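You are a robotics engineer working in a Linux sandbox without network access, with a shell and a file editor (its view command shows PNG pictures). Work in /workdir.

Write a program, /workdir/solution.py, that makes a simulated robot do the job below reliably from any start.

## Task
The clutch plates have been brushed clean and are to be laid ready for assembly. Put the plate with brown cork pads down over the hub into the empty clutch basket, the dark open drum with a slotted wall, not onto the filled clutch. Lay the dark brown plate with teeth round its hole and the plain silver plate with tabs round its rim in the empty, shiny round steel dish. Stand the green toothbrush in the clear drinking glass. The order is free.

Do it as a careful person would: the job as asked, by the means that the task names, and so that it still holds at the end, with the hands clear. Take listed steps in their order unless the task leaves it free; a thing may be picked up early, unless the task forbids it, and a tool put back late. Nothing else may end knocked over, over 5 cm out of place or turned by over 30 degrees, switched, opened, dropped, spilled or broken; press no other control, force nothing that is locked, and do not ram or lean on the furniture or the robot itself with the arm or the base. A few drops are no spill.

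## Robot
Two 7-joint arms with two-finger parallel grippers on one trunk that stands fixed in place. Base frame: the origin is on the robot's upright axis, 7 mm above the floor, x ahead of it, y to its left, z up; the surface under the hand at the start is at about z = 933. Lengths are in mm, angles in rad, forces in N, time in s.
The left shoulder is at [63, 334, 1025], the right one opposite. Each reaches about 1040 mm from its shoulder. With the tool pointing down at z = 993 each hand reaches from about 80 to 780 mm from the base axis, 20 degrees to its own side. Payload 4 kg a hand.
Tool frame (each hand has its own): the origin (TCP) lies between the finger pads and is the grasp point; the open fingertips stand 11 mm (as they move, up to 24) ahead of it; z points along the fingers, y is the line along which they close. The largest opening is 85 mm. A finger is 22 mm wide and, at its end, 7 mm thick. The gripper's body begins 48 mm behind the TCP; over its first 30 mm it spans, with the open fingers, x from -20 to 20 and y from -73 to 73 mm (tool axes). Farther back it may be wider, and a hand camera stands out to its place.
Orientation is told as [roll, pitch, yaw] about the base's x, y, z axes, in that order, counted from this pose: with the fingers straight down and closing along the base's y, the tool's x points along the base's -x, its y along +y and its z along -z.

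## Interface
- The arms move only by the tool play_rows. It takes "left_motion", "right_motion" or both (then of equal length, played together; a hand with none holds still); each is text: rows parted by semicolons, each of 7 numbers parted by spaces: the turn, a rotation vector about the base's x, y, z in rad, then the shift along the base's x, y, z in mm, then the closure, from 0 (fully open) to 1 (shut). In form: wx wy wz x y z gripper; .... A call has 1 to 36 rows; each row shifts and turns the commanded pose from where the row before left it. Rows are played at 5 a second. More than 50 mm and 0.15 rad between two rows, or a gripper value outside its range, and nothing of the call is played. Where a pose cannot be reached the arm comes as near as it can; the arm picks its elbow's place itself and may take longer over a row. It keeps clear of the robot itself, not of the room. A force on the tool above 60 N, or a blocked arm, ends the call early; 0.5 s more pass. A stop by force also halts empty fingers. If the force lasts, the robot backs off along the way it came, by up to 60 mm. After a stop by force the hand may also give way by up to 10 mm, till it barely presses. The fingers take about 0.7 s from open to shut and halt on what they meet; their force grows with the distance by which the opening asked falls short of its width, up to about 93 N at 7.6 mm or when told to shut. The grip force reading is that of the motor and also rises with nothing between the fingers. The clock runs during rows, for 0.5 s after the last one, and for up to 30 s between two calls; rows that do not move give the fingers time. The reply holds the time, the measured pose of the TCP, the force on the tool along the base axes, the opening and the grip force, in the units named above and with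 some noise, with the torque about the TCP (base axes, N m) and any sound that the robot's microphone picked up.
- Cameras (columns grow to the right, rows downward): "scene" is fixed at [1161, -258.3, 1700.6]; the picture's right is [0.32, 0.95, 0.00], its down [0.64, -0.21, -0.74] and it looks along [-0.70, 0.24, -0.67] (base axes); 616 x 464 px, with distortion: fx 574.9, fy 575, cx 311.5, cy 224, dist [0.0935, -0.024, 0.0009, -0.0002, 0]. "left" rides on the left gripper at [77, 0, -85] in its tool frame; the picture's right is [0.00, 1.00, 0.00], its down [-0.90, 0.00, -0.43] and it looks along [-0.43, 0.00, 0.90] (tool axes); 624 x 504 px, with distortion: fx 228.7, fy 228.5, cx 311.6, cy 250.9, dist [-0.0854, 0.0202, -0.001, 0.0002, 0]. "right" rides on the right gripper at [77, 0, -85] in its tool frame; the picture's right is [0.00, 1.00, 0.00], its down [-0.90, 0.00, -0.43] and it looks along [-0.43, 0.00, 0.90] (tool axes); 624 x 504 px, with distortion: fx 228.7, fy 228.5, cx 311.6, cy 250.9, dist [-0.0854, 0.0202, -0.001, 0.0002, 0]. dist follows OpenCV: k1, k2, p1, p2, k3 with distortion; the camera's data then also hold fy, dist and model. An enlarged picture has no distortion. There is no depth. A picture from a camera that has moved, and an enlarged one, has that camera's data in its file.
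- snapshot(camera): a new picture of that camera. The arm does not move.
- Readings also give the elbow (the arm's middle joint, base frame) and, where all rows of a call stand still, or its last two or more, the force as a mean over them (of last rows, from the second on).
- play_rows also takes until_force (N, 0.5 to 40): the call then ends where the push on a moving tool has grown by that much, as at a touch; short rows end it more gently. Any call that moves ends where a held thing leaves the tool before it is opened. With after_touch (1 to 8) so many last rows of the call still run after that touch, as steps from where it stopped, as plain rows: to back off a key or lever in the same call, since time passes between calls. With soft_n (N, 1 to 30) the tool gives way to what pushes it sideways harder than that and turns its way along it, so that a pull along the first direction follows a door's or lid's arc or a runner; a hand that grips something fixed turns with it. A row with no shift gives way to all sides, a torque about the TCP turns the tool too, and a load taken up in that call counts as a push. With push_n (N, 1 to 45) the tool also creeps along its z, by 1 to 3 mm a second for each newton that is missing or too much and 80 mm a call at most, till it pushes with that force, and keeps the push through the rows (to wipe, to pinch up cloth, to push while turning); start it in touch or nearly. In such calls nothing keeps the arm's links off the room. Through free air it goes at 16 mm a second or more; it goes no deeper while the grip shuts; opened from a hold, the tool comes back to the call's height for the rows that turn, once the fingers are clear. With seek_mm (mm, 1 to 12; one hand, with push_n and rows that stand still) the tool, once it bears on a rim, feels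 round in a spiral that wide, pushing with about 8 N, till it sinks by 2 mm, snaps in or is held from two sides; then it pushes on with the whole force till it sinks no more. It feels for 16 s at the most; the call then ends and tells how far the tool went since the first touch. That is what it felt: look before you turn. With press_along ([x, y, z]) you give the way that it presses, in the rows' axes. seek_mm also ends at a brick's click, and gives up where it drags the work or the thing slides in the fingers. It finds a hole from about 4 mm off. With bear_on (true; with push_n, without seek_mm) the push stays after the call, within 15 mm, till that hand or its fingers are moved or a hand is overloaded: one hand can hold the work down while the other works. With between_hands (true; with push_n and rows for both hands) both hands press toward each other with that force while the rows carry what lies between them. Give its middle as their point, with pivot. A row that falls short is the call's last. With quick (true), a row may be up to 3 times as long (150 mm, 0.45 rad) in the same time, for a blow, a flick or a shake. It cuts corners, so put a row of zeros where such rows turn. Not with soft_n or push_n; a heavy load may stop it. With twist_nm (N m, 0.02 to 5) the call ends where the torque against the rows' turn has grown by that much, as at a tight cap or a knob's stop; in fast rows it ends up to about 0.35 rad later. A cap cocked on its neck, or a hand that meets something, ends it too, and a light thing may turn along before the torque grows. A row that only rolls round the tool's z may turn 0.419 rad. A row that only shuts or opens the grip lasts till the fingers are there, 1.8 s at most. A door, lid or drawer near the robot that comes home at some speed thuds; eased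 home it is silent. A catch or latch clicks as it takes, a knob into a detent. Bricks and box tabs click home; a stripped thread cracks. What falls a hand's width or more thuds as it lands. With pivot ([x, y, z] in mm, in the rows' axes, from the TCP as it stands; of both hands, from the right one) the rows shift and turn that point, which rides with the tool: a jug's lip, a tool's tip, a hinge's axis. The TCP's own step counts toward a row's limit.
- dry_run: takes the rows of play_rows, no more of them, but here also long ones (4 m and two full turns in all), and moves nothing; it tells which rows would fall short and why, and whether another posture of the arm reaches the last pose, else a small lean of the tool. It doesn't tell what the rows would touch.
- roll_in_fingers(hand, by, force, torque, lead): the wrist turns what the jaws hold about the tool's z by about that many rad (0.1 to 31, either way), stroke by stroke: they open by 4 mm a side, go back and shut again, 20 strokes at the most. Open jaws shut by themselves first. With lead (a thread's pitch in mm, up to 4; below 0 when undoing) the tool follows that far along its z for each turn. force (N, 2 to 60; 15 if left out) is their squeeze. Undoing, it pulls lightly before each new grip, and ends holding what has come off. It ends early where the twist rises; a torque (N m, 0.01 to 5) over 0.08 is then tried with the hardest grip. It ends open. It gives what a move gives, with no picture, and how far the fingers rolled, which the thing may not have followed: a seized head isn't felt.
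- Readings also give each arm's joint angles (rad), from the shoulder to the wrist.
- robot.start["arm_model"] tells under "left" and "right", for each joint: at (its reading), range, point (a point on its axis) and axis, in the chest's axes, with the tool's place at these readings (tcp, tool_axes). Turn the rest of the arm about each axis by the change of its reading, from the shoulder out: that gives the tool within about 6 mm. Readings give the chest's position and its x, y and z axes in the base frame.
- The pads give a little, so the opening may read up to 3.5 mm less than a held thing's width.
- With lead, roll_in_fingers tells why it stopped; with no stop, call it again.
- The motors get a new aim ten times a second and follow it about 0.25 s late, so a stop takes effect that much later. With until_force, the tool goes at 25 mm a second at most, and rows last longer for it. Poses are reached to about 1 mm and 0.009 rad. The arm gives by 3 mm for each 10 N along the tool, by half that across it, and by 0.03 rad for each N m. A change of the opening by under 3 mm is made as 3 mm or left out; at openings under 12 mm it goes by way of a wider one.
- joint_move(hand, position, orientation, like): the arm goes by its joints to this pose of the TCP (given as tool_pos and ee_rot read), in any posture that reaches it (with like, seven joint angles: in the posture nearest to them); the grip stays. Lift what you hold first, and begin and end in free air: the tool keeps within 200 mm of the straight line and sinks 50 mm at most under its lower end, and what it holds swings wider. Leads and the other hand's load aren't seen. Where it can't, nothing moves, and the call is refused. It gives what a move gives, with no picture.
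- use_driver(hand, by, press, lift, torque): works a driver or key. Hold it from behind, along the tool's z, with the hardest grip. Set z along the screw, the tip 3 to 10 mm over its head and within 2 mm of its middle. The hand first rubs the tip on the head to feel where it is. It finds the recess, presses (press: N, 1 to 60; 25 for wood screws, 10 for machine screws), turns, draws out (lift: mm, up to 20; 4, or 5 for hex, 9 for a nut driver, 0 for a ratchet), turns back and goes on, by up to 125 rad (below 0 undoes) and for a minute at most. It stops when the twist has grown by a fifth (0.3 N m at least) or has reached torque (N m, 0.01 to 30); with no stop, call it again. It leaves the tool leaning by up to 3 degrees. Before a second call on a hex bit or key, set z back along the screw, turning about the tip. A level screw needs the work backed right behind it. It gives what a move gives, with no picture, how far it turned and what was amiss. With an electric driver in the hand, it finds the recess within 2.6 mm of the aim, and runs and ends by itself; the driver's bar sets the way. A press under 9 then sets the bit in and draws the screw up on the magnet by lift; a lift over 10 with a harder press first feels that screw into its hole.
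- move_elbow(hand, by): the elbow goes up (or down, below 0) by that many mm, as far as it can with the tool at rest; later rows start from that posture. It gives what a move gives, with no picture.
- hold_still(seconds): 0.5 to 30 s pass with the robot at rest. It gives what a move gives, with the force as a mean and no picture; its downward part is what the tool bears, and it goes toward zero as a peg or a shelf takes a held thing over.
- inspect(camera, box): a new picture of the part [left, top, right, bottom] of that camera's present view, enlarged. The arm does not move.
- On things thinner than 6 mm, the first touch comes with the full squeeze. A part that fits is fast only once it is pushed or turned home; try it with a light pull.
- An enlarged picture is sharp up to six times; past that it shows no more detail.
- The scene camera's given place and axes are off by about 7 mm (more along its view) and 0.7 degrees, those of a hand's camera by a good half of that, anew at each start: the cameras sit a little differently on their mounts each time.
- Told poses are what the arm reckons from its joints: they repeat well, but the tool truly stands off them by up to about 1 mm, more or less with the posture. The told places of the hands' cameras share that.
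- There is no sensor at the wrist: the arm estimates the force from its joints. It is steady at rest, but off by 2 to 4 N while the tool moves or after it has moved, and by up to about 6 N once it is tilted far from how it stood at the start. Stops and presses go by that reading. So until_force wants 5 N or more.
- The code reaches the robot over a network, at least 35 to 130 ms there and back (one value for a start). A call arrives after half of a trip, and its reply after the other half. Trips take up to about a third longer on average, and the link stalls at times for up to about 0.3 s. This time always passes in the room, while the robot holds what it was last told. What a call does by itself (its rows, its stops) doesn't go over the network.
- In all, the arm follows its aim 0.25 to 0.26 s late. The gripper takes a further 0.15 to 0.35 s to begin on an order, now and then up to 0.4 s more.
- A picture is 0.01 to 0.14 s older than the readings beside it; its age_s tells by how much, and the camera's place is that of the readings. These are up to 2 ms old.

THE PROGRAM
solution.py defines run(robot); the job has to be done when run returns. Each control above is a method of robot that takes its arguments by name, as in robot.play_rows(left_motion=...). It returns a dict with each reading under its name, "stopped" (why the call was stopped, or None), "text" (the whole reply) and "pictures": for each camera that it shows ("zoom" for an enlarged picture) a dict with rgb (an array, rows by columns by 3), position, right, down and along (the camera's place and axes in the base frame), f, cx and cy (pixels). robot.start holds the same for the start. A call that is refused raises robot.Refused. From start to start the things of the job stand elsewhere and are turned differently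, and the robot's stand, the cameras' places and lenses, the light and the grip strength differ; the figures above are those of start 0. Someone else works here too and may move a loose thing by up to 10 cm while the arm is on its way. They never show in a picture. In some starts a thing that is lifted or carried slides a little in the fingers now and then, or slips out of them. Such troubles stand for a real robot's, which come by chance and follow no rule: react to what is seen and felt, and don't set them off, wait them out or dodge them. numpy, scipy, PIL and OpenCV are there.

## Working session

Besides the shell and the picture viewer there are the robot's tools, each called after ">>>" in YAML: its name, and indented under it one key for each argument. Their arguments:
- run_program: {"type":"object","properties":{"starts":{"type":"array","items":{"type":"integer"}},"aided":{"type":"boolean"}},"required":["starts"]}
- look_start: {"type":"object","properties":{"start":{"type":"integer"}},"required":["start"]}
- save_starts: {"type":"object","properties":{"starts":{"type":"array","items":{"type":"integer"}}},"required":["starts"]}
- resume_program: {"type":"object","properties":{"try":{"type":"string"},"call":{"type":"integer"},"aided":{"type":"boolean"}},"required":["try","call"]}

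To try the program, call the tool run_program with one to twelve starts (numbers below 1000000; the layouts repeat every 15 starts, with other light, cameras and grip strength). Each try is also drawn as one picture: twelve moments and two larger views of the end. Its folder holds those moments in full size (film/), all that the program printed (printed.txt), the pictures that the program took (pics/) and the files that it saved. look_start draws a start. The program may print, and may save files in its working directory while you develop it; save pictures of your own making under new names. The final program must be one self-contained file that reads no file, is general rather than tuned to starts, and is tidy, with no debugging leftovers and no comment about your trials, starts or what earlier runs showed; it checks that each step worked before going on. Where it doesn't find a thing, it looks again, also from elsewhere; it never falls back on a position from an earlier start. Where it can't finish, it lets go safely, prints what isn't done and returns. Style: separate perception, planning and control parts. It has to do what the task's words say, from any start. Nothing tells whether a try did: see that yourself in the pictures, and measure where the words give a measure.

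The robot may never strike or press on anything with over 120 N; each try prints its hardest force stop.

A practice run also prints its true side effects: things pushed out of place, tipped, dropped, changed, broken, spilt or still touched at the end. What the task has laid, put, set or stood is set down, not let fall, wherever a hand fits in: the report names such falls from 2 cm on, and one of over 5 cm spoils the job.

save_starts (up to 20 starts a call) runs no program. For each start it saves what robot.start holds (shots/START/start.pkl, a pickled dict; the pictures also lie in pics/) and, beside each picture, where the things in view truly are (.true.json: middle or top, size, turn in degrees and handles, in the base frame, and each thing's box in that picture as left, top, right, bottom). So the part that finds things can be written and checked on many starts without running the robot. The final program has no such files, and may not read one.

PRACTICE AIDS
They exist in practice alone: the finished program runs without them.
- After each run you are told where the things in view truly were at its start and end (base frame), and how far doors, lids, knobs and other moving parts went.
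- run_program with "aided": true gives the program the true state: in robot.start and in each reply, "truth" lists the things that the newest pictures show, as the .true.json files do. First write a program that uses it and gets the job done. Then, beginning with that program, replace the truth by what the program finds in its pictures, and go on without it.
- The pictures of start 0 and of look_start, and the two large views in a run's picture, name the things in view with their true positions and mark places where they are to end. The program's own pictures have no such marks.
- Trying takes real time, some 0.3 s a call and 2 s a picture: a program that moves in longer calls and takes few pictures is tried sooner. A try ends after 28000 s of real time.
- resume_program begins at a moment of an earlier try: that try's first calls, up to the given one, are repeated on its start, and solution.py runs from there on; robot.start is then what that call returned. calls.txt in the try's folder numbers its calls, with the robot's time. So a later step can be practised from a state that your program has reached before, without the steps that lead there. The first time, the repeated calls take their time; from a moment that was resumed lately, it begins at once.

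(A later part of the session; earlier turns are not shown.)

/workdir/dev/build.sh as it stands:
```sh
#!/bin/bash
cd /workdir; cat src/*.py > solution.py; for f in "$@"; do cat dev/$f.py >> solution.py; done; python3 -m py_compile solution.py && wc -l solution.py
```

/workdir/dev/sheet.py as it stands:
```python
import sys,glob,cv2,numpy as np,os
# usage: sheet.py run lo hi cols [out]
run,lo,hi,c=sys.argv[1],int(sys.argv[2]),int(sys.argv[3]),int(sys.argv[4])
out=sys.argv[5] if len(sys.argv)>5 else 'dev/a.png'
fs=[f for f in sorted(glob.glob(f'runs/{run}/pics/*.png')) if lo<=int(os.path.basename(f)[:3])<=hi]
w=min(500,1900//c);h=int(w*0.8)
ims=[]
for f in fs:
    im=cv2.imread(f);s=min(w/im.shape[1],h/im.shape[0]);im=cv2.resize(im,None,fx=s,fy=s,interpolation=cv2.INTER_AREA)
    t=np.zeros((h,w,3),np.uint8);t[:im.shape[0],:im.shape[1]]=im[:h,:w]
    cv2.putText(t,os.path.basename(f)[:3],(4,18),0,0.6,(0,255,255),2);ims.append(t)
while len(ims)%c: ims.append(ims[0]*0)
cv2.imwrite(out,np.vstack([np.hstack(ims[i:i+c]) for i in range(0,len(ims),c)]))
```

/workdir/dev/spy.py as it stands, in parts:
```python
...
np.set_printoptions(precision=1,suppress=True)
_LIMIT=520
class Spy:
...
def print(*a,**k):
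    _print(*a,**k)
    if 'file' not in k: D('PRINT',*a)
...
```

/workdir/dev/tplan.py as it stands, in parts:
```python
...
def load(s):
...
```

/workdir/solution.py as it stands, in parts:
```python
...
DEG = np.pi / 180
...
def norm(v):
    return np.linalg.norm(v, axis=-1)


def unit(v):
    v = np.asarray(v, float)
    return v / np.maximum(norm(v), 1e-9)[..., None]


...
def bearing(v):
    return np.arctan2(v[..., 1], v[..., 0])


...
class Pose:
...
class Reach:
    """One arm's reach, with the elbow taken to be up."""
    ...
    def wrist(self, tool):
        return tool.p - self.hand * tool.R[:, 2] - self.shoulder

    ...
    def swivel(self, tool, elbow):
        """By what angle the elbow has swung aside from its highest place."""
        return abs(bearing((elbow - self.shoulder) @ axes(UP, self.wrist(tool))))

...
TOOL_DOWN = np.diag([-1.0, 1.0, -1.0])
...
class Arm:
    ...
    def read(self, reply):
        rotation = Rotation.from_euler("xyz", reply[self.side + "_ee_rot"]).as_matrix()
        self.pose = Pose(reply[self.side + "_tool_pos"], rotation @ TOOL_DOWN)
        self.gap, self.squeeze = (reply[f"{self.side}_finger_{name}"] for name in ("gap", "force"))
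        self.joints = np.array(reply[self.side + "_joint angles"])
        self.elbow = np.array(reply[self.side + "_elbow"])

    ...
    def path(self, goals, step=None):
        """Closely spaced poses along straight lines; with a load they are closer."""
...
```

>>> run_program:
  starts: [120,121,122,123,124,125,126,127,128,129,130,131]

```text
start 120: the program ran to its end; ended at 308 s after 232 calls; force stops 0; side effects: none; picture: runs/040_start120/film.png
truly, at the start (base frame, mm): cork-lined clutch plate middle [695.0, 202.0, 935.0], turned 35.0 degrees; clutch basket top [562.0, 67.0, 936.0], turned -94.0 degrees; toothed clutch plate middle [477.0, -128.0, 979.0], turned -94.0 degrees; steel parts dish middle [718.0, 15.0, 954.0], turned -94.0 degrees; tabbed clutch plate middle [515.0, 242.0, 984.0], turned -94.0 degrees; green toothbrush middle [382.0, 206.0, 940.0], turned 118.0 degrees; tumbler middle [476.0, -292.0, 979.0], turned 57.0 degrees; wood offcut middle [477.0, -128.0, 955.0], turned -4.0 degrees; empty clutch basket middle [562.0, 67.0, 958.0], turned -94.0 degrees
truly, at the end (base frame, mm): cork-lined clutch plate middle [562.0, 67.0, 937.0], turned -94.0 degrees; clutch basket top [562.0, 67.0, 936.0], turned -94.0 degrees; toothed clutch plate middle [720.0, 8.0, 949.0], turned -100.0 degrees; steel parts dish middle [718.0, 15.0, 954.0], turned -94.0 degrees; tabbed clutch plate middle [721.0, 17.0, 948.0], turned -29.0 degrees; green toothbrush middle [478.0, -319.0, 1025.0], turned -84.0 degrees; tumbler middle [476.0, -292.0, 979.0], turned 57.0 degrees; oiling brush middle [531.0, -598.0, 940.0], turned 86.0 degrees
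tabbed plate: stopped in row 8 (left hand): the held thing left the tool
Done.

start 121: the program ran to its end; ended at 336 s after 262 calls; force stops 0; side effects: none; picture: runs/040_start121/film.png
truly, at the start (base frame, mm): cork-lined clutch plate middle [704.0, 329.0, 944.0], turned 168.0 degrees; clutch basket top [580.0, 99.0, 945.0], turned -89.0 degrees; toothed clutch plate middle [514.0, -103.0, 988.0], turned -89.0 degrees; steel parts dish middle [741.0, 62.0, 963.0], turned -89.0 degrees; tabbed clutch plate middle [517.0, 269.0, 993.0], turned -89.0 degrees; green toothbrush middle [357.0, 147.0, 950.0], turned -115.0 degrees; tumbler middle [453.0, -457.0, 988.0], turned -118.0 degrees; wood offcut middle [514.0, -103.0, 965.0], turned 1.0 degrees; empty clutch basket middle [580.0, 99.0, 967.0], turned -89.0 degrees
truly, at the end (base frame, mm): cork-lined clutch plate middle [579.0, 100.0, 947.0], turned 152.0 degrees; clutch basket top [579.0, 100.0, 945.0], turned -89.0 degrees; toothed clutch plate middle [742.0, 61.0, 959.0], turned -91.0 degrees; steel parts dish middle [741.0, 62.0, 963.0], turned -89.0 degrees; tabbed clutch plate middle [742.0, 63.0, 957.0], turned -29.0 degrees; green toothbrush middle [462.0, -483.0, 1035.0], turned -72.0 degrees; tumbler middle [453.0, -457.0, 988.0], turned -118.0 degrees
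truly, parts that move: idle screw of the near carburettor turns from 0 (shut) to 720 (open) degrees: 0 at the start, 0 to 0 on the way, 0 at the end
Done.

start 122: the program ran to its end; ended at 296 s after 232 calls; force stops 0; side effects: none; picture: runs/040_start122/film.png
truly, at the start (base frame, mm): cork-lined clutch plate middle [821.0, 205.0, 944.0], turned -98.0 degrees; clutch basket top [707.0, 42.0, 945.0], turned -92.0 degrees; toothed clutch plate middle [631.0, -157.0, 988.0], turned -92.0 degrees; steel parts dish middle [865.0, -3.0, 963.0], turned -92.0 degrees; tabbed clutch plate middle [651.0, 214.0, 993.0], turned -92.0 degrees; green toothbrush middle [582.0, 163.0, 950.0], turned -91.0 degrees; tumbler middle [477.0, -359.0, 988.0], turned 82.0 degrees; wood offcut middle [631.0, -157.0, 965.0], turned -2.0 degrees
truly, at the end (base frame, mm): cork-lined clutch plate middle [706.0, 41.0, 947.0], turned -92.0 degrees; clutch basket top [706.0, 41.0, 945.0], turned -92.0 degrees; toothed clutch plate middle [867.0, -7.0, 959.0], turned -110.0 degrees; steel parts dish middle [865.0, -3.0, 963.0], turned -92.0 degrees; tabbed clutch plate middle [866.0, -3.0, 957.0], turned -34.0 degrees; green toothbrush middle [487.0, -385.0, 1035.0], turned -70.0 degrees; tumbler middle [478.0, -359.0, 988.0], turned 82.0 degrees
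Done.

start 123: the program ran to its end; ended at 419 s after 329 calls; force stops 0; side effects: none; picture: runs/040_start123/film.png
truly, at the start (base frame, mm): cork-lined clutch plate middle [674.0, 333.0, 935.0], turned -158.0 degrees; clutch basket top [545.0, 104.0, 936.0], turned -90.0 degrees; toothed clutch plate middle [473.0, -95.0, 979.0], turned -90.0 degrees; steel parts dish middle [704.0, 63.0, 954.0], turned -90.0 degrees; tabbed clutch plate middle [486.0, 276.0, 984.0], turned -90.0 degrees; green toothbrush middle [332.0, 159.0, 940.0], turned -101.0 degrees; tumbler middle [344.0, -286.0, 979.0], turned 171.0 degrees; wood offcut middle [473.0, -95.0, 956.0], turned 0.0 degrees; empty clutch basket middle [545.0, 104.0, 959.0], turned -90.0 degrees
truly, at the end (base frame, mm): cork-lined clutch plate middle [545.0, 105.0, 938.0], turned 28.0 degrees; clutch basket top [545.0, 104.0, 936.0], turned -90.0 degrees; toothed clutch plate middle [710.0, 65.0, 949.0], turned -75.0 degrees; steel parts dish middle [704.0, 63.0, 954.0], turned -90.0 degrees; tabbed clutch plate middle [705.0, 64.0, 948.0], turned -19.0 degrees; green toothbrush middle [350.0, -313.0, 1025.0], turned -75.0 degrees; tumbler middle [344.0, -286.0, 979.0], turned 171.0 degrees; oiling brush middle [558.0, -561.0, 941.0], turned 90.0 degrees
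tabbed plate: stopped in row 3 (left hand): the held thing left the tool
toothed plate: stopped in row 9 (left hand): the held thing left the tool
Done.

start 124: the program ran to its end; ended at 495 s after 412 calls; force stops 0; side effects: none; picture: runs/040_start124/film.png
truly, at the start (base frame, mm): cork-lined clutch plate middle [691.0, 406.0, 937.0], turned -99.0 degrees; clutch basket top [574.0, 170.0, 938.0], turned -87.0 degrees; toothed clutch plate middle [515.0, -33.0, 981.0], turned -87.0 degrees; steel parts dish middle [736.0, 139.0, 956.0], turned -87.0 degrees; tabbed clutch plate middle [505.0, 338.0, 986.0], turned -87.0 degrees; green toothbrush middle [342.0, 70.0, 943.0], turned 105.0 degrees; tumbler middle [516.0, -210.0, 981.0], turned -164.0 degrees; wood offcut middle [515.0, -33.0, 958.0], turned 3.0 degrees; empty clutch basket middle [574.0, 170.0, 961.0], turned -87.0 degrees
truly, at the end (base frame, mm): cork-lined clutch plate middle [573.0, 171.0, 940.0], turned -145.0 degrees; clutch basket top [573.0, 171.0, 938.0], turned -87.0 degrees; toothed clutch plate middle [739.0, 134.0, 952.0], turned -90.0 degrees; steel parts dish middle [737.0, 139.0, 956.0], turned -87.0 degrees; tabbed clutch plate middle [740.0, 135.0, 950.0], turned -170.0 degrees; green toothbrush middle [522.0, -236.0, 1028.0], turned -81.0 degrees; tumbler middle [516.0, -210.0, 981.0], turned -164.0 degrees
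truly, parts that move: idle screw of the near carburettor turns from 0 (shut) to 720 (open) degrees: 0 at the start, 0 to 0 on the way, 0 at the end
tabbed plate: the tabbed plate has moved
tabbed plate: the tabbed plate could not be drawn over the edge
Done.

start 125: the program ran to its end; ended at 860 s after 635 calls; force stops 0; side effects: none; picture: runs/040_start125/film.png
truly, at the start (base frame, mm): cork-lined clutch plate middle [735.0, 219.0, 949.0], turned 22.0 degrees; clutch basket top [518.0, 54.0, 950.0], turned -96.0 degrees; toothed clutch plate middle [426.0, -137.0, 993.0], turned -96.0 degrees; steel parts dish middle [673.0, -4.0, 969.0], turned -96.0 degrees; tabbed clutch plate middle [478.0, 231.0, 998.0], turned -96.0 degrees; green toothbrush middle [324.0, 85.0, 955.0], turned -77.0 degrees; tumbler middle [332.0, -348.0, 994.0], turned 134.0 degrees; wood offcut middle [426.0, -137.0, 970.0], turned -6.0 degrees; empty clutch basket middle [518.0, 54.0, 973.0], turned -96.0 degrees; hardwood board middle [674.0, -214.0, 954.0], turned -96.0 degrees; red rag middle [700.0, -187.0, 965.0], its own corners [[569.0, -135.0, 961.0], [628.0, -272.0, 961.0], [807.0, -278.0, 959.0], [726.0, -91.0, 955.0]], 54% lying open
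truly, at the end (base frame, mm): cork-lined clutch plate middle [516.0, 54.0, 952.0], turned 84.0 degrees; clutch basket top [517.0, 54.0, 950.0], turned -96.0 degrees; toothed clutch plate middle [521.0, -52.0, 948.0], turned -102.0 degrees; steel parts dish middle [673.0, -4.0, 969.0], turned -96.0 degrees; tabbed clutch plate middle [676.0, -2.0, 962.0], turned -39.0 degrees; green toothbrush middle [334.0, -375.0, 1039.0], turned -85.0 degrees; tumbler middle [332.0, -348.0, 994.0], turned 134.0 degrees; oiling brush middle [463.0, -609.0, 955.0], turned 84.0 degrees; steel wash tray middle [569.0, -611.0, 985.0], turned -96.0 degrees
truly, parts that move: idle screw of the near carburettor turns from 0 (shut) to 720 (open) degrees: 0 at the start, 0 to 0 on the way, 0 at the end
toothed plate: stopped in row 6 (left hand): the held thing left the tool
toothed plate: stopped in row 12 (left hand): the arm was blocked (upper arm on something outside)
toothed plate: stopped in row 5 (left hand): the held thing left the tool
toothed plate: stopped in row 5 (left hand): the held thing left the tool
toothed plate: it found no way there; nothing moved
toothed plate: it found no way there; nothing moved
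toothed plate: it found no way there; nothing moved
toothed plate: stopped in row 3 (right hand): the held thing left the tool
toothed plate: the fingers came down on top of the toothed plate
toothed plate: the fingers came down on top of the toothed plate
toothed plate: the fingers came down on top of the toothed plate
cork plate: stopped in row 5 (right hand): the held thing left the tool
cork plate: stopped in row 4 (right hand): the held thing left the tool
toothed plate: the fingers came down on top of the toothed plate
toothed plate: the fingers came down on top of the toothed plate
toothed plate: the fingers came down on top of the toothed plate
toothed plate: the fingers came down on top of the toothed plate
toothed plate: the fingers came down on top of the toothed plate
toothed plate: the fingers came down on top of the toothed plate
toothed plate: the fingers came down on top of the toothed plate
toothed plate: the fingers came down on top of the toothed plate
Not done: the toothed plate is not in the steel dish (the fingers came down on top of the toothed plate).

start 126: the program ran to its end; ended at 381 s after 276 calls; force stops 0; side effects: none; picture: runs/040_start126/film.png
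truly, at the start (base frame, mm): cork-lined clutch plate middle [830.0, 246.0, 943.0], turned 6.0 degrees; clutch basket top [495.0, 167.0, 944.0], turned -88.0 degrees; toothed clutch plate middle [432.0, -35.0, 987.0], turned -88.0 degrees; steel parts dish middle [656.0, 133.0, 962.0], turned -88.0 degrees; tabbed clutch plate middle [429.0, 336.0, 992.0], turned -88.0 degrees; green toothbrush middle [300.0, 337.0, 948.0], turned -91.0 degrees; tumbler middle [441.0, -204.0, 987.0], turned -60.0 degrees; wood offcut middle [432.0, -35.0, 964.0], turned 2.0 degrees; empty clutch basket middle [495.0, 167.0, 966.0], turned -88.0 degrees; wood offcut middle [459.0, 346.0, 966.0], turned -88.0 degrees; hardwood board middle [688.0, -75.0, 947.0], turned -88.0 degrees; red rag middle [710.0, -44.0, 958.0], its own corners [[573.0, -11.0, 953.0], [652.0, -139.0, 954.0], [830.0, -118.0, 952.0], [721.0, 55.0, 953.0]], 54% lying open
truly, at the end (base frame, mm): cork-lined clutch plate middle [495.0, 166.0, 946.0], turned -89.0 degrees; clutch basket top [495.0, 167.0, 944.0], turned -88.0 degrees; toothed clutch plate middle [659.0, 127.0, 957.0], turned -75.0 degrees; steel parts dish middle [656.0, 133.0, 962.0], turned -88.0 degrees; tabbed clutch plate middle [660.0, 132.0, 956.0], turned -39.0 degrees; green toothbrush middle [439.0, -231.0, 1033.0], turned -94.0 degrees; tumbler middle [441.0, -204.0, 987.0], turned -60.0 degrees; oiling brush middle [537.0, -497.0, 949.0], turned 92.0 degrees; wood offcut middle [459.0, 346.0, 966.0], turned -88.0 degrees
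truly, parts that move: idle screw of the near carburettor turns from 0 (shut) to 720 (open) degrees: 0 at the start, 0 to 0 on the way, 0 at the end
toothbrush: the toothbrush has moved
Done.

start 127: the program ran to its end; ended at 342 s after 263 calls; force stops 0; side effects: none; picture: runs/040_start127/film.png
truly, at the start (base frame, mm): cork-lined clutch plate middle [818.0, 183.0, 938.0], turned 161.0 degrees; clutch basket top [585.0, 76.0, 940.0], turned -93.0 degrees; toothed clutch plate middle [505.0, -120.0, 983.0], turned -93.0 degrees; steel parts dish middle [743.0, 28.0, 958.0], turned -93.0 degrees; tabbed clutch plate middle [534.0, 250.0, 988.0], turned -93.0 degrees; green toothbrush middle [418.0, 118.0, 944.0], turned 89.0 degrees; tumbler middle [362.0, -338.0, 983.0], turned 90.0 degrees; wood offcut middle [505.0, -120.0, 959.0], turned -3.0 degrees; wood offcut middle [565.0, 257.0, 962.0], turned -93.0 degrees; empty clutch basket middle [585.0, 76.0, 961.0], turned -93.0 degrees
truly, at the end (base frame, mm): cork-lined clutch plate middle [586.0, 76.0, 941.0], turned 86.0 degrees; clutch basket top [585.0, 76.0, 940.0], turned -93.0 degrees; toothed clutch plate middle [744.0, 24.0, 953.0], turned -106.0 degrees; steel parts dish middle [743.0, 28.0, 958.0], turned -93.0 degrees; tabbed clutch plate middle [747.0, 29.0, 952.0], turned -30.0 degrees; green toothbrush middle [362.0, -364.0, 1029.0], turned -92.0 degrees; tumbler middle [362.0, -338.0, 983.0], turned 90.0 degrees; oiling brush middle [571.0, -589.0, 944.0], turned 87.0 degrees
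Done.

start 128: the program ran to its end; ended at 328 s after 255 calls; force stops 0; side effects: none; picture: runs/040_start128/film.png
truly, at the start (base frame, mm): cork-lined clutch plate middle [764.0, 306.0, 939.0], turned -127.0 degrees; clutch basket top [549.0, 148.0, 941.0], turned -88.0 degrees; toothed clutch plate middle [486.0, -55.0, 983.0], turned -88.0 degrees; steel parts dish middle [710.0, 114.0, 959.0], turned -88.0 degrees; tabbed clutch plate middle [483.0, 317.0, 988.0], turned -88.0 degrees; green toothbrush middle [416.0, 104.0, 945.0], turned 123.0 degrees; tumbler middle [460.0, -360.0, 984.0], turned -53.0 degrees; wood offcut middle [486.0, -55.0, 960.0], turned 2.0 degrees; empty clutch basket middle [549.0, 148.0, 963.0], turned -88.0 degrees; wood offcut middle [512.0, 327.0, 963.0], turned -88.0 degrees
truly, at the end (base frame, mm): cork-lined clutch plate middle [548.0, 148.0, 942.0], turned 92.0 degrees; clutch basket top [549.0, 148.0, 941.0], turned -88.0 degrees; toothed clutch plate middle [711.0, 107.0, 954.0], turned -91.0 degrees; steel parts dish middle [710.0, 114.0, 959.0], turned -88.0 degrees; tabbed clutch plate middle [712.0, 115.0, 952.0], turned -31.0 degrees; green toothbrush middle [465.0, -386.0, 1030.0], turned -80.0 degrees; tumbler middle [460.0, -360.0, 984.0], turned -53.0 degrees
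truly, parts that move: idle screw of the near carburettor turns from 0 (shut) to 720 (open) degrees: 0 at the start, 0 to 0 on the way, 0 at the end
Done.

start 129: the program ran to its end; ended at 349 s after 253 calls; force stops 0; side effects: none; picture: runs/040_start129/film.png
truly, at the start (base frame, mm): cork-lined clutch plate middle [665.0, 225.0, 941.0], turned 157.0 degrees; clutch basket top [532.0, 65.0, 942.0], turned -89.0 degrees; toothed clutch plate middle [464.0, -136.0, 985.0], turned -89.0 degrees; steel parts dish middle [693.0, 26.0, 960.0], turned -89.0 degrees; tabbed clutch plate middle [471.0, 236.0, 990.0], turned -89.0 degrees; green toothbrush middle [304.0, -36.0, 946.0], turned -77.0 degrees; tumbler middle [383.0, -430.0, 985.0], turned -41.0 degrees; wood offcut middle [464.0, -136.0, 962.0], turned 1.0 degrees; empty clutch basket middle [532.0, 65.0, 965.0], turned -89.0 degrees; wood offcut middle [501.0, 245.0, 964.0], turned -89.0 degrees
truly, at the end (base frame, mm): cork-lined clutch plate middle [532.0, 65.0, 944.0], turned 30.0 degrees; clutch basket top [532.0, 65.0, 942.0], turned -89.0 degrees; toothed clutch plate middle [693.0, 24.0, 955.0], turned -100.0 degrees; steel parts dish middle [693.0, 26.0, 960.0], turned -89.0 degrees; tabbed clutch plate middle [697.0, 26.0, 954.0], turned -40.0 degrees; green toothbrush middle [378.0, -457.0, 1031.0], turned -102.0 degrees; tumbler middle [383.0, -431.0, 985.0], turned -41.0 degrees; oiling brush middle [557.0, -600.0, 947.0], turned 91.0 degrees
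truly, parts that move: idle screw of the near carburettor turns from 0 (shut) to 720 (open) degrees: 0 at the start, 0 to 0 on the way, 0 at the end
toothbrush: the toothbrush has moved
Done.

start 130: the program ran to its end; ended at 343 s after 256 calls; force stops 0; side effects: none; picture: runs/040_start130/film.png
truly, at the start (base frame, mm): cork-lined clutch plate middle [762.0, 183.0, 944.0], turned -64.0 degrees; clutch basket top [569.0, 64.0, 945.0], turned -95.0 degrees; toothed clutch plate middle [484.0, -130.0, 988.0], turned -95.0 degrees; steel parts dish middle [726.0, 11.0, 963.0], turned -95.0 degrees; tabbed clutch plate middle [523.0, 239.0, 993.0], turned -95.0 degrees; green toothbrush middle [419.0, 172.0, 949.0], turned 63.0 degrees; tumbler middle [498.0, -383.0, 988.0], turned 148.0 degrees; wood offcut middle [484.0, -130.0, 965.0], turned -5.0 degrees; wood offcut middle [554.0, 246.0, 967.0], turned -95.0 degrees; empty clutch basket middle [569.0, 64.0, 967.0], turned -95.0 degrees
truly, at the end (base frame, mm): cork-lined clutch plate middle [573.0, 64.0, 947.0], turned -94.0 degrees; clutch basket top [572.0, 64.0, 945.0], turned -95.0 degrees; toothed clutch plate middle [725.0, 7.0, 959.0], turned -100.0 degrees; steel parts dish middle [726.0, 11.0, 963.0], turned -95.0 degrees; tabbed clutch plate middle [728.0, 11.0, 957.0], turned -20.0 degrees; green toothbrush middle [508.0, -408.0, 1034.0], turned -70.0 degrees; tumbler middle [498.0, -383.0, 988.0], turned 147.0 degrees; oiling brush middle [535.0, -600.0, 950.0], turned 85.0 degrees
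Done.

start 131: the program ran to its end; ended at 343 s after 275 calls; force stops 0; side effects: none; picture: runs/040_start131/film.png
truly, at the start (base frame, mm): cork-lined clutch plate middle [811.0, 222.0, 949.0], turned -134.0 degrees; clutch basket top [569.0, 36.0, 950.0], turned -89.0 degrees; toothed clutch plate middle [503.0, -165.0, 993.0], turned -89.0 degrees; steel parts dish middle [730.0, 0.0, 968.0], turned -89.0 degrees; tabbed clutch plate middle [505.0, 206.0, 998.0], turned -89.0 degrees; green toothbrush middle [365.0, 152.0, 955.0], turned 34.0 degrees; tumbler middle [352.0, -325.0, 993.0], turned 98.0 degrees; wood offcut middle [503.0, -165.0, 970.0], turned 1.0 degrees; wood offcut middle [535.0, 216.0, 972.0], turned -89.0 degrees; empty clutch basket middle [569.0, 36.0, 972.0], turned -89.0 degrees
truly, at the end (base frame, mm): cork-lined clutch plate middle [566.0, 36.0, 952.0], turned 150.0 degrees; clutch basket top [567.0, 37.0, 950.0], turned -89.0 degrees; toothed clutch plate middle [731.0, 2.0, 964.0], turned -130.0 degrees; steel parts dish middle [730.0, 0.0, 968.0], turned -89.0 degrees; tabbed clutch plate middle [732.0, 1.0, 962.0], turned -28.0 degrees; green toothbrush middle [350.0, -352.0, 1039.0], turned -95.0 degrees; tumbler middle [352.0, -325.0, 993.0], turned 98.0 degrees
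truly, parts that move: idle screw of the near carburettor turns from 0 (shut) to 720 (open) degrees: 0 at the start, 0 to 0 on the way, 0 at the end
toothed plate: stopped in row 6 (left hand): the held thing left the tool
Done.
```

View /workdir/runs/040_start125/film.png

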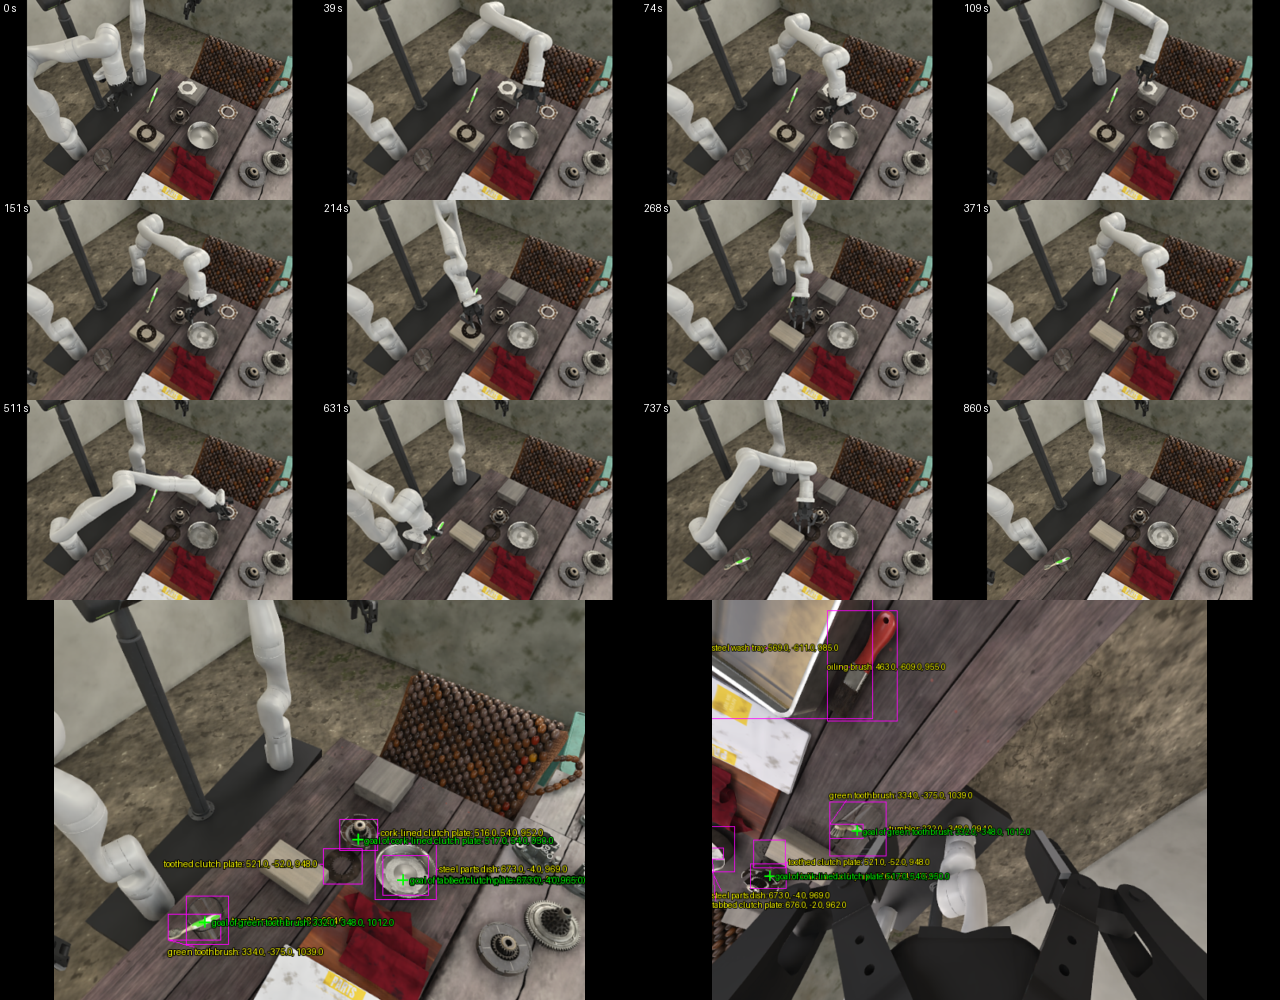

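```bash
cd /workdir && cp -r src dev/src_v7; ls runs/040_start125; ls runs/040_start125/pics | grep png | tr '\n' ' ' | sed 's/_zoom.png//g'; echo; grep -v "play_rows$\|inspect$" runs/040_start125/calls.txt | tr '\n' ';' | cut -c1-2500; cat runs/040_start125/printed.txt | tail -5
```

```text
calls.txt
film
film.png
pics
printed.txt
solution.py
000_left.png 000_right.png 000_scene.png 013 014 016 017 019 020 022 024 025 028 030 031 034 035 037 041 043 047 049 053 056 058 061 063 066 068 070 074 076 085 093 101 110 118 126 134 137 138 142 146 149 151 153 155 157 160 167 175 183 191 198 206 212 218 225 233 239 241 243 244 245 246 248 252 254 263 272 274 277 280 288 294 296 299 301 310 326 328 336 339 342 345 347 350 352 355 358 366 372 374 378 380 389 391 395 397 405 407 410 413 422 424 426 428 430 432 439 444 446 448 449 451 453 456 464 469 471 473 474 476 479 481 489 492 493 496 497 501 505 506 509 512 514 525 528 533 534 539 547 552 554 557 559 569 571 574 576 585 587 590 592 602 604 607 609 618 620 623 625 635 637 640 642 651 653 656 659 669 671 674 676 685 687 
42 63.5 s move_elbow;218 258.9 s move_elbow;236 288.6 s move_elbow;241 297.0 s move_elbow;261 325.8 s move_elbow;277 350.8 s move_elbow;281 367.9 s joint_move;440 588.7 s move_elbow;483 650.1 s move_elbow;485 653.2 s move_elbow;490 660.2 s move_elbow;492 664.7 s move_elbow;496 675.6 s joint_move;610 831.6 s move_elbow;
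toothed plate: the fingers came down on top of the toothed plate
toothed plate: the fingers came down on top of the toothed plate
toothed plate: the fingers came down on top of the toothed plate
toothed plate: the fingers came down on top of the toothed plate
Not done: the toothed plate is not in the steel dish (the fingers came down on top of the toothed plate).
```

```bash
cd /workdir && sed -n 200,300p runs/040_start125/calls.txt | sed 's/ s play_rows/p/;s/ s inspect/i/' | tr '\n' ';'; python3 dev/sheet.py 040_start125 233 430 8
```

```text
200 229.6p;201 231.6p;202 231.6i;203 233.9p;204 235.4p;205 237.0p;206 238.7p;207 238.7i;208 240.2p;209 240.3i;210 241.8p;211 241.8i;212 245.8i;213 246.1i;214 246.4i;215 248.2p;216 248.2i;217 253.6p;218 258.9 s move_elbow;219 258.9i;220 261.6p;221 261.6i;222 263.4p;223 264.1p;224 264.9p;225 266.8p;226 267.9p;227 269.6p;228 271.2p;229 271.2i;230 275.8p;231 279.0p;232 281.1p;233 282.6p;234 284.2p;235 286.6p;236 288.6 s move_elbow;237 288.7i;238 290.4p;239 290.5i;240 294.0p;241 297.0 s move_elbow;242 297.1i;243 299.7p;244 299.8i;245 300.9p;246 301.6p;247 302.4p;248 304.3p;249 305.6p;250 306.7p;251 308.3p;252 308.3i;253 310.4p;254 311.7p;255 313.3p;256 315.6p;257 315.6i;258 317.1p;259 317.1i;260 321.5p;261 325.8 s move_elbow;262 325.9i;263 328.5p;264 328.5i;265 329.6p;266 330.3p;267 331.1p;268 332.7p;269 334.1p;270 335.9p;271 337.4p;272 337.4i;273 339.8p;274 341.4p;275 342.9p;276 349.1p;277 350.8 s move_elbow;278 351.6p;279 352.4p;280 353.2p;281 367.9 s joint_move;282 370.7p;283 370.7i;284 373.0p;285 373.0i;286 375.9p;287 377.6p;288 379.4p;289 380.8p;290 382.6p;291 385.1p;292 387.2p;293 387.3i;294 390.2p;295 390.2i;296 392.0p;297 393.6p;298 393.6i;299 395.2p;300 396.9p;
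```

View /workdir/dev/a.png

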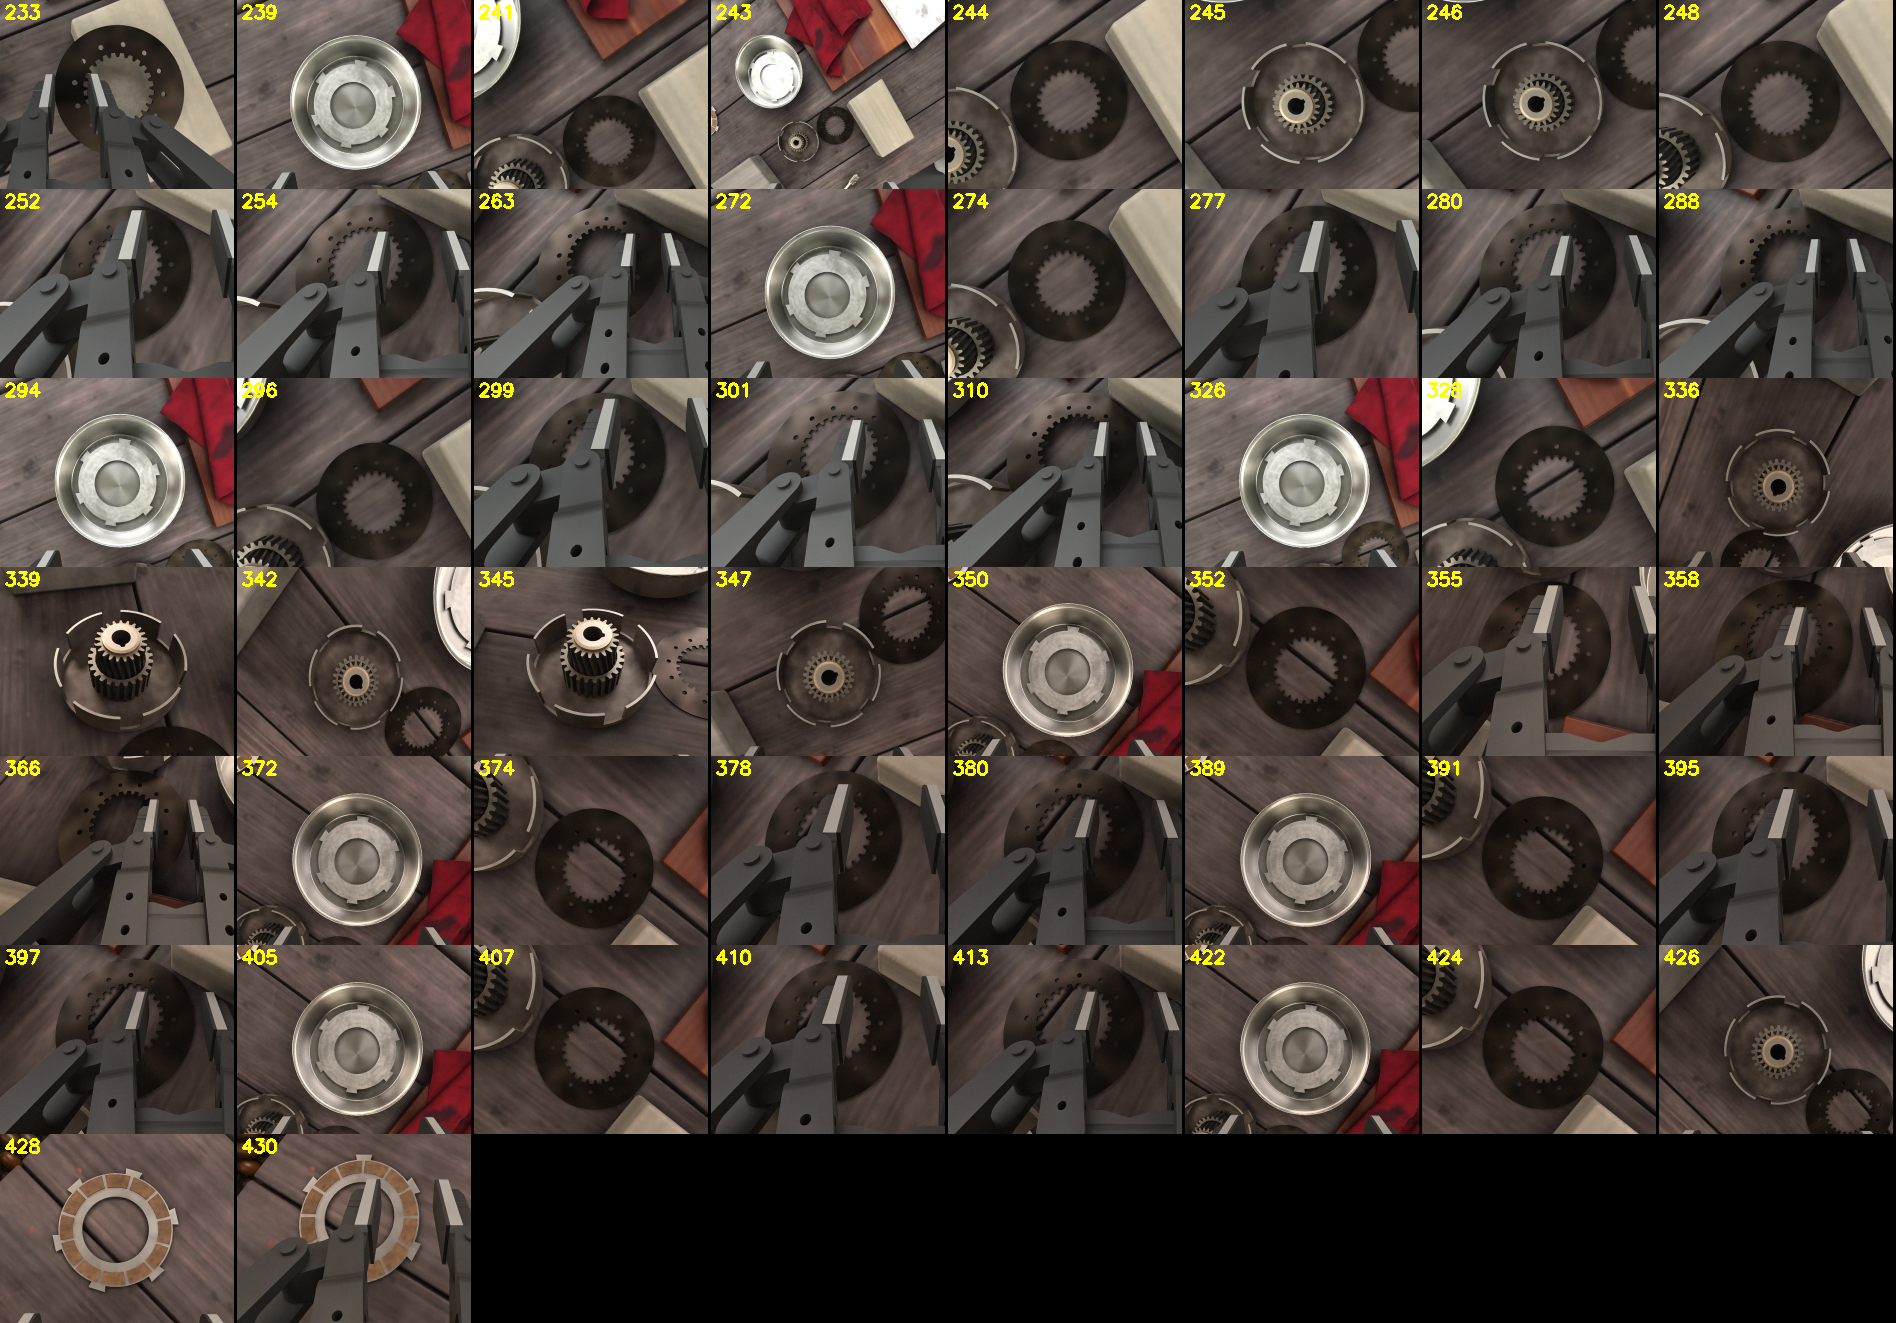

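```bash
cd /workdir && cat > dev/swiv.py <<'E'
import pickle,numpy as np,glob,sys
sys.path.insert(0,'.')
exec(''.join(open(f).read() for f in sorted(glob.glob('src/*.py'))))
np.set_printoptions(precision=2,suppress=True,linewidth=200)
S=pickle.load(open('shots/5/start.pkl','rb'))
R={h:Reach(S,h) for h in('left','right')}
def P(r,h): return Pose(r[h+'_tool_pos'],Rotation.from_euler('xyz',r[h+'_ee_rot']).as_matrix()@TOOL_DOWN)
rows=[]
for f in sorted(glob.glob('runs/%s*/trace.pkl'%(sys.argv[1] if len(sys.argv)>1 else '03'))):
    try: T=pickle.load(open(f,'rb'))
    except Exception: continue
    for a,b in zip(T,T[1:]):
        if b['call']=='play_rows':
            h='right' if 'right_motion' in b['kw'] else 'left'
            A,B=P(a['r'],h),P(b['r'],h)
            M=np.array([[float(x) for x in r.split()] for r in b['kw'][h+'_motion'].split(';')])
            w=unit(R[h].wrist(A)+R[h].wrist(B))
            t=norm(M[:,:3]).sum()+abs(bearing(R[h].wrist(A))-bearing(R[h].wrist(B)))
            s0=R[h].swivel(A,np.array(a['r'][h+'_elbow']));s1=R[h].swivel(B,np.array(b['r'][h+'_elbow']))
            rows.append((t,s0,s1,b['r'][h+'_elbow'][2],b['r'][h+'_elbow'][1],abs((M[:,:3]@w).sum()),a['r'][h+'_finger_force'],f[5:-10],b['n'],b['lab'][:30]))
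X=np.array([r[:7] for r in rows])
print(len(X))
for i in np.argsort(-X[:,2])[:25]: print(X[i],rows[i][7:])
m=X[:,0]>0.4
g=(X[m,2]-X[m,1])/X[m,0]
print('gain pct',np.percentile(g,[50,90,99,99.8,100]))
print('swivel pct',np.percentile(X[m,2],[50,90,99,99.8,100])/DEG)
E
python3 dev/swiv.py; dev/build.sh spy; sed -i 's/^_LIMIT=520/_LIMIT=1200/' solution.py
```

```text
17207
[   2.23    0.04    1.41 1159.1   572.      0.91   39.6 ] ('038_start5', 240, 'settle<line_up<bring_down<plac')
[   0.98    0.23    1.34 1186.     -3.1     0.3     0.2 ] ('035_start118', 366, 'go_in_stages<travel<travel<_tr')
[   1.1     0.19    1.24 1130.1   384.9     0.11    0.1 ] ('031_start106', 970, 'go_in_stages<travel<travel<fac')
[   1.05    0.24    1.15 1201.2   635.1     0.29    0.  ] ('031_start113', 841, 'go_in_stages<travel<travel<_tr')
[   1.19    0.45    1.09 1263.    479.1     0.18   32.4 ] ('034_start54', 161, 'go_in_stages<travel<_drop<trav')
[   1.23    0.4     1.05 1272.1   497.1     0.69   43.9 ] ('035_start110', 70, 'go_in_stages<travel<travel<bri')
[   1.35    0.36    1.04 1293.1   530.9     0.72   39.7 ] ('039_start5', 67, 'go_in_stages<travel<travel<bri')
[   1.24    0.19    1.02 1306.1    15.9     0.34   31.8 ] ('031_start109', 69, 'go_in_stages<travel<travel<bri')
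[   1.34    0.44    1.   1245.    612.      0.64    0.1 ] ('037_start113', 490, 'go_in_stages<travel<travel<_tr')
[   1.2     0.46    0.99 1269.9   199.1     0.55    0.1 ] ('038_start2', 28, 'go_in_stages<travel<_drop<trav')
[   1.47    0.23    0.98 1294.    532.9     0.65   39.8 ] ('031_start106', 91, 'go_in_stages<travel<travel<bri')
[   0.72    1.41    0.97 1302.9   512.      0.45   39.9 ] ('038_start5', 241, 'go_in_stages<travel<_drop<trav')
[   0.29    0.78    0.97 1309.9   529.9     0.14   40.8 ] ('038_start106', 281, '_drop<travel<bring_down<place<')
[   0.      0.97    0.97 1309.9   529.9     0.     40.6 ] ('038_start106', 282, 'set_fingers<_drop<travel<bring')
[   0.      0.97    0.97 1309.9   529.9     0.      0.1 ] ('038_start106', 284, 'set_fingers<let_go<recover<wor')
[   0.      0.97    0.97 1309.9   529.9     0.      0.1 ] ('038_start106', 283, 'set_fingers<_drop<travel<bring')
[   1.03    0.45    0.97 1281.9   544.      0.63   32.3 ] ('037_start113', 75, 'go_in_stages<travel<travel<bri')
[   0.      0.97    0.96 1330.1   516.2     0.      0.1 ] ('038_start106', 285, 'recover<work_at<<lambda><run<r')
[   1.01    0.41    0.95 1300.1   529.      0.45   40.7 ] ('037_start106', 87, 'go_in_stages<travel<travel<bri')
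[   0.      0.94    0.94 1336.    496.1     0.      0.  ] ('032_start45', 310, 'recover<work_at<<lambda><run<r')
[   0.      0.94    0.94 1316.8   507.2     0.     82.9 ] ('032_start45', 307, 'set_fingers<_drop<travel<bring')
[   0.      0.94    0.94 1316.8   507.2     0.      0.  ] ('032_start45', 308, 'set_fingers<_drop<travel<bring')
[   0.      0.94    0.94 1316.8   507.2     0.      0.1 ] ('032_start45', 309, 'set_fingers<let_go<recover<wor')
[   2.38    0.21    0.94 1316.8   507.2     0.8    83.8 ] ('032_start45', 306, '_drop<travel<bring_down<place<')
[   1.13    0.32    0.94 1144.      2.      0.11    0.1 ] ('035_start113', 749, 'go_in_stages<travel<travel<fac')
gain pct [0.01 0.33 0.66 1.33 1.94]
swivel pct [ 7.85 25.25 47.03 57.24 80.72]
2057 solution.py
```

```bash
cd /workdir && sed -n 300,372p runs/040_start125/calls.txt | sed 's/ s play_rows/p/;s/ s inspect/i/' | tr '\n' ';'; python3 - <<'E'
import json,numpy as np,glob,pickle
exec(''.join(open(f).read() for f in sorted(glob.glob('src/*.py'))))
np.set_printoptions(precision=2,suppress=True,linewidth=200)
for n in (254,280,301,358,380,397,413):
    j=json.load(open(f'runs/040_start125/pics/{n}_zoom.json'))
    print(n,{k:np.round(v,2) for k,v in j.items() if k in('position','along','right')})
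print([ (o['name'],o.get('centre'),o.get('size'),o.get('yaw'),o.get('foot_top_z')) for o in json.load(open('shots/5/pics/000_scene.true.json')) ] if False else '')
E
ls shots/5 shots/5/pics; python3 -c "
import json
d=json.load(open('/workdir/shots/5/pics/000_scene.true.json'))
d=d if isinstance(d,list) else d[list(d)[0]]
for o in d: print(o['name'],o.get('centre'),o.get('size'),o.get('yaw'),o.get('foot_top_z'))
"
```

```text
300 396.9p;301 396.9i;302 399.2p;303 399.3i;304 401.0p;305 402.5p;306 402.6i;307 404.8p;308 404.9i;309 408.7p;310 410.6p;311 410.6i;312 413.3p;313 413.3i;314 414.4p;315 415.1p;316 415.9p;317 417.6p;318 419.0p;319 420.1p;320 421.7p;321 421.7i;322 423.3p;323 424.9p;324 426.4p;325 428.0p;326 429.9p;327 430.0i;328 432.2p;329 432.2i;330 436.4p;331 438.6p;332 438.6i;333 442.0p;334 442.0i;335 443.1p;336 443.8p;337 444.6p;338 446.1p;339 447.4p;340 449.0p;341 451.1p;342 453.2p;343 453.3i;344 455.0p;345 455.0i;346 458.4p;347 460.6p;348 460.6i;349 463.2p;350 463.3i;351 464.3p;352 465.1p;353 466.4p;354 467.9p;355 469.4p;356 471.6p;357 473.6p;358 473.6i;359 475.3p;360 475.3i;361 478.8p;362 481.7p;363 481.7i;364 485.1p;365 485.1i;366 486.2p;367 486.9p;368 487.8p;369 489.2p;370 490.5p;371 492.2p;372 494.4p;254 {'position': array([ 437.5,  -22.3, 1093.4]), 'right': array([-0.91, -0.42,  0.  ]), 'along': array([ 0.21, -0.48, -0.85])}
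280 {'position': array([ 454.6,  -34.2, 1096.9]), 'right': array([-0.94, -0.33, -0.  ]), 'along': array([ 0.14, -0.41, -0.9 ])}
301 {'position': array([ 446.9,  -32.2, 1091. ]), 'right': array([-0.83, -0.56, -0.  ]), 'along': array([ 0.29, -0.44, -0.85])}
358 {'position': array([ 573.8,  -89.9, 1090.9]), 'right': array([ 1.  ,  0.09, -0.  ]), 'along': array([-0.05,  0.52, -0.85])}
380 {'position': array([ 476.7,  -42.4, 1093.1]), 'right': array([-0.9 , -0.43, -0.  ]), 'along': array([ 0.19, -0.39, -0.9 ])}
397 {'position': array([ 476.7,  -42.1, 1091.6]), 'right': array([-0.9 , -0.44, -0.01]), 'along': array([ 0.19, -0.38, -0.91])}
413 {'position': array([ 475.6,  -42. , 1093.7]), 'right': array([-0.9 , -0.43, -0.  ]), 'along': array([ 0.19, -0.38, -0.9 ])}

shots/5:
pics
start.pkl

shots/5/pics:
000_left.json
000_left.png
000_left.true.json
000_right.json
000_right.png
000_right.true.json
000_scene.json
000_scene.png
000_scene.true.jsonTraceback (most recent call last):
  File "<string>", line 5, in <module>
    for o in d: print(o['name'],o.get('centre'),o.get('size'),o.get('yaw'),o.get('foot_top_z'))
             ^
TypeError: 'float' object is not iterable
```

```bash
cd /workdir && cat > solution.py <<'E'
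def run(robot):
    s=robot.start
    print({k:v for k,v in s.items() if k.startswith('right_') and 'joint' not in k}, s['stopped'])
    r=robot.snapshot(camera='right')
    for o in r['truth']:
        print(o['name'],o.get('centre'),o.get('size'),o.get('foot_top_z'))
    robot.inspect(camera='scene',box=[260,200,420,340])
E
```

```text
(no output)
```

>>> resume_program:
  try: "040_start125"
  call: 339
  aided: true

```text
start 125: the program ran to its end; ended at 445 s after 2 calls; force stops 0; side effects: none; picture: runs/041_start125/film.png
truly, at the start (base frame, mm): cork-lined clutch plate middle [735.0, 219.0, 949.0], turned 22.0 degrees; clutch basket top [518.0, 54.0, 950.0], turned -96.0 degrees; toothed clutch plate middle [426.0, -137.0, 993.0], turned -96.0 degrees; steel parts dish middle [673.0, -4.0, 969.0], turned -96.0 degrees; tabbed clutch plate middle [478.0, 231.0, 998.0], turned -96.0 degrees; green toothbrush middle [324.0, 85.0, 955.0], turned -77.0 degrees; tumbler middle [332.0, -348.0, 994.0], turned 134.0 degrees; wood offcut middle [426.0, -137.0, 970.0], turned -6.0 degrees; empty clutch basket middle [518.0, 54.0, 973.0], turned -96.0 degrees; hardwood board middle [674.0, -214.0, 954.0], turned -96.0 degrees; red rag middle [700.0, -187.0, 965.0], its own corners [[569.0, -135.0, 961.0], [628.0, -272.0, 961.0], [807.0, -278.0, 959.0], [726.0, -91.0, 955.0]], 54% lying open
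truly, at the end (base frame, mm): cork-lined clutch plate middle [735.0, 219.0, 949.0], turned 22.0 degrees; clutch basket top [518.0, 54.0, 950.0], turned -96.0 degrees; toothed clutch plate middle [522.0, -52.0, 948.0], turned -106.0 degrees; steel parts dish middle [673.0, -4.0, 969.0], turned -96.0 degrees; tabbed clutch plate middle [676.0, -2.0, 962.0], turned -39.0 degrees; green toothbrush middle [324.0, 85.0, 955.0], turned -77.0 degrees; tumbler middle [332.0, -348.0, 994.0], turned 134.0 degrees; wood offcut middle [426.0, -138.0, 970.0], turned -7.0 degrees; empty clutch basket middle [518.0, 54.0, 973.0], turned -96.0 degrees; hardwood board middle [674.0, -214.0, 954.0], turned -96.0 degrees; red rag middle [700.0, -187.0, 965.0], its own corners [[569.0, -135.0, 961.0], [628.0, -272.0, 961.0], [807.0, -278.0, 959.0], [726.0, -91.0, 955.0]], 54% lying open; wood offcut middle [508.0, 236.0, 973.0], turned -96.0 degrees; white carrier bag middle [639.0, -374.0, 959.0]; assembled clutch middle [933.0, -64.0, 974.0], turned -84.0 degrees
truly, parts that move: idle screw of the near carburettor turns from 0 (shut) to 720 (open) degrees: 0 at the start, 0 to 0 on the way, 0 at the end
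{'right_tool_pos': [484.9, -57.7, 971.4], 'right_ee_rot': [-0.002, 0.892, 2.009], 'right_force': [1.6, 0.8, 0.4], 'right_torque': [-0.28, 0.29, -0.24], 'right_finger_gap': 36.0, 'right_finger_force': 0.0, 'right_elbow': [163.9, -24.9, 1295.0]} stopped in row 4 (right hand): the force on the tool changed by as much as was asked; the commanded pose now lies on the row's line, as far along as the tool got
cork-lined clutch plate [735.0, 219.0, 949.0] [107.0, 98.0, 3.0] [948.0, 951.0]
clutch basket None [100.0, 100.0] None
toothed clutch plate [522.0, -52.0, 948.0] [100.0, 100.0, 2.0] [948.0, 949.0]
steel parts dish [673.0, -4.0, 969.0] [150.0, 146.0, 42.0] [948.0, 990.0]
tabbed clutch plate [676.0, -2.0, 962.0] [112.0, 104.0, 2.0] [962.0, 963.0]
green toothbrush [324.0, 85.0, 955.0] [189.0, 13.0, 14.0] [948.0, 962.0]
tumbler [332.0, -348.0, 994.0] [80.0, 78.0, 92.0] [948.0, 1040.0]
wood offcut [426.0, -138.0, 970.0] [160.0, 90.0, 45.0] [948.0, 993.0]
empty clutch basket [518.0, 54.0, 973.0] [104.0, 105.0, 50.0] [948.0, 998.0]
hardwood board [674.0, -214.0, 954.0] [211.0, 261.0, 12.0] [948.0, 959.0]
red rag [700.0, -187.0, 965.0] None None
wood offcut [508.0, 236.0, 973.0] [130.0, 130.0, 50.0] [948.0, 998.0]
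white carrier bag [639.0, -374.0, 959.0] None None
assembled clutch [933.0, -64.0, 974.0] [110.0, 110.0, 53.0] [948.0, 1001.0]
```

```bash
cd /workdir && cat > solution.py <<'E'
def run(robot):
    s=robot.start
    print({k:v for k,v in s.items() if k.startswith('left_') and 'force' not in k and 'torque' not in k}, s['stopped'],[k for k in s if 'leant' in k])
    robot.snapshot(camera='scene')
E
```

```text
(no output)
```

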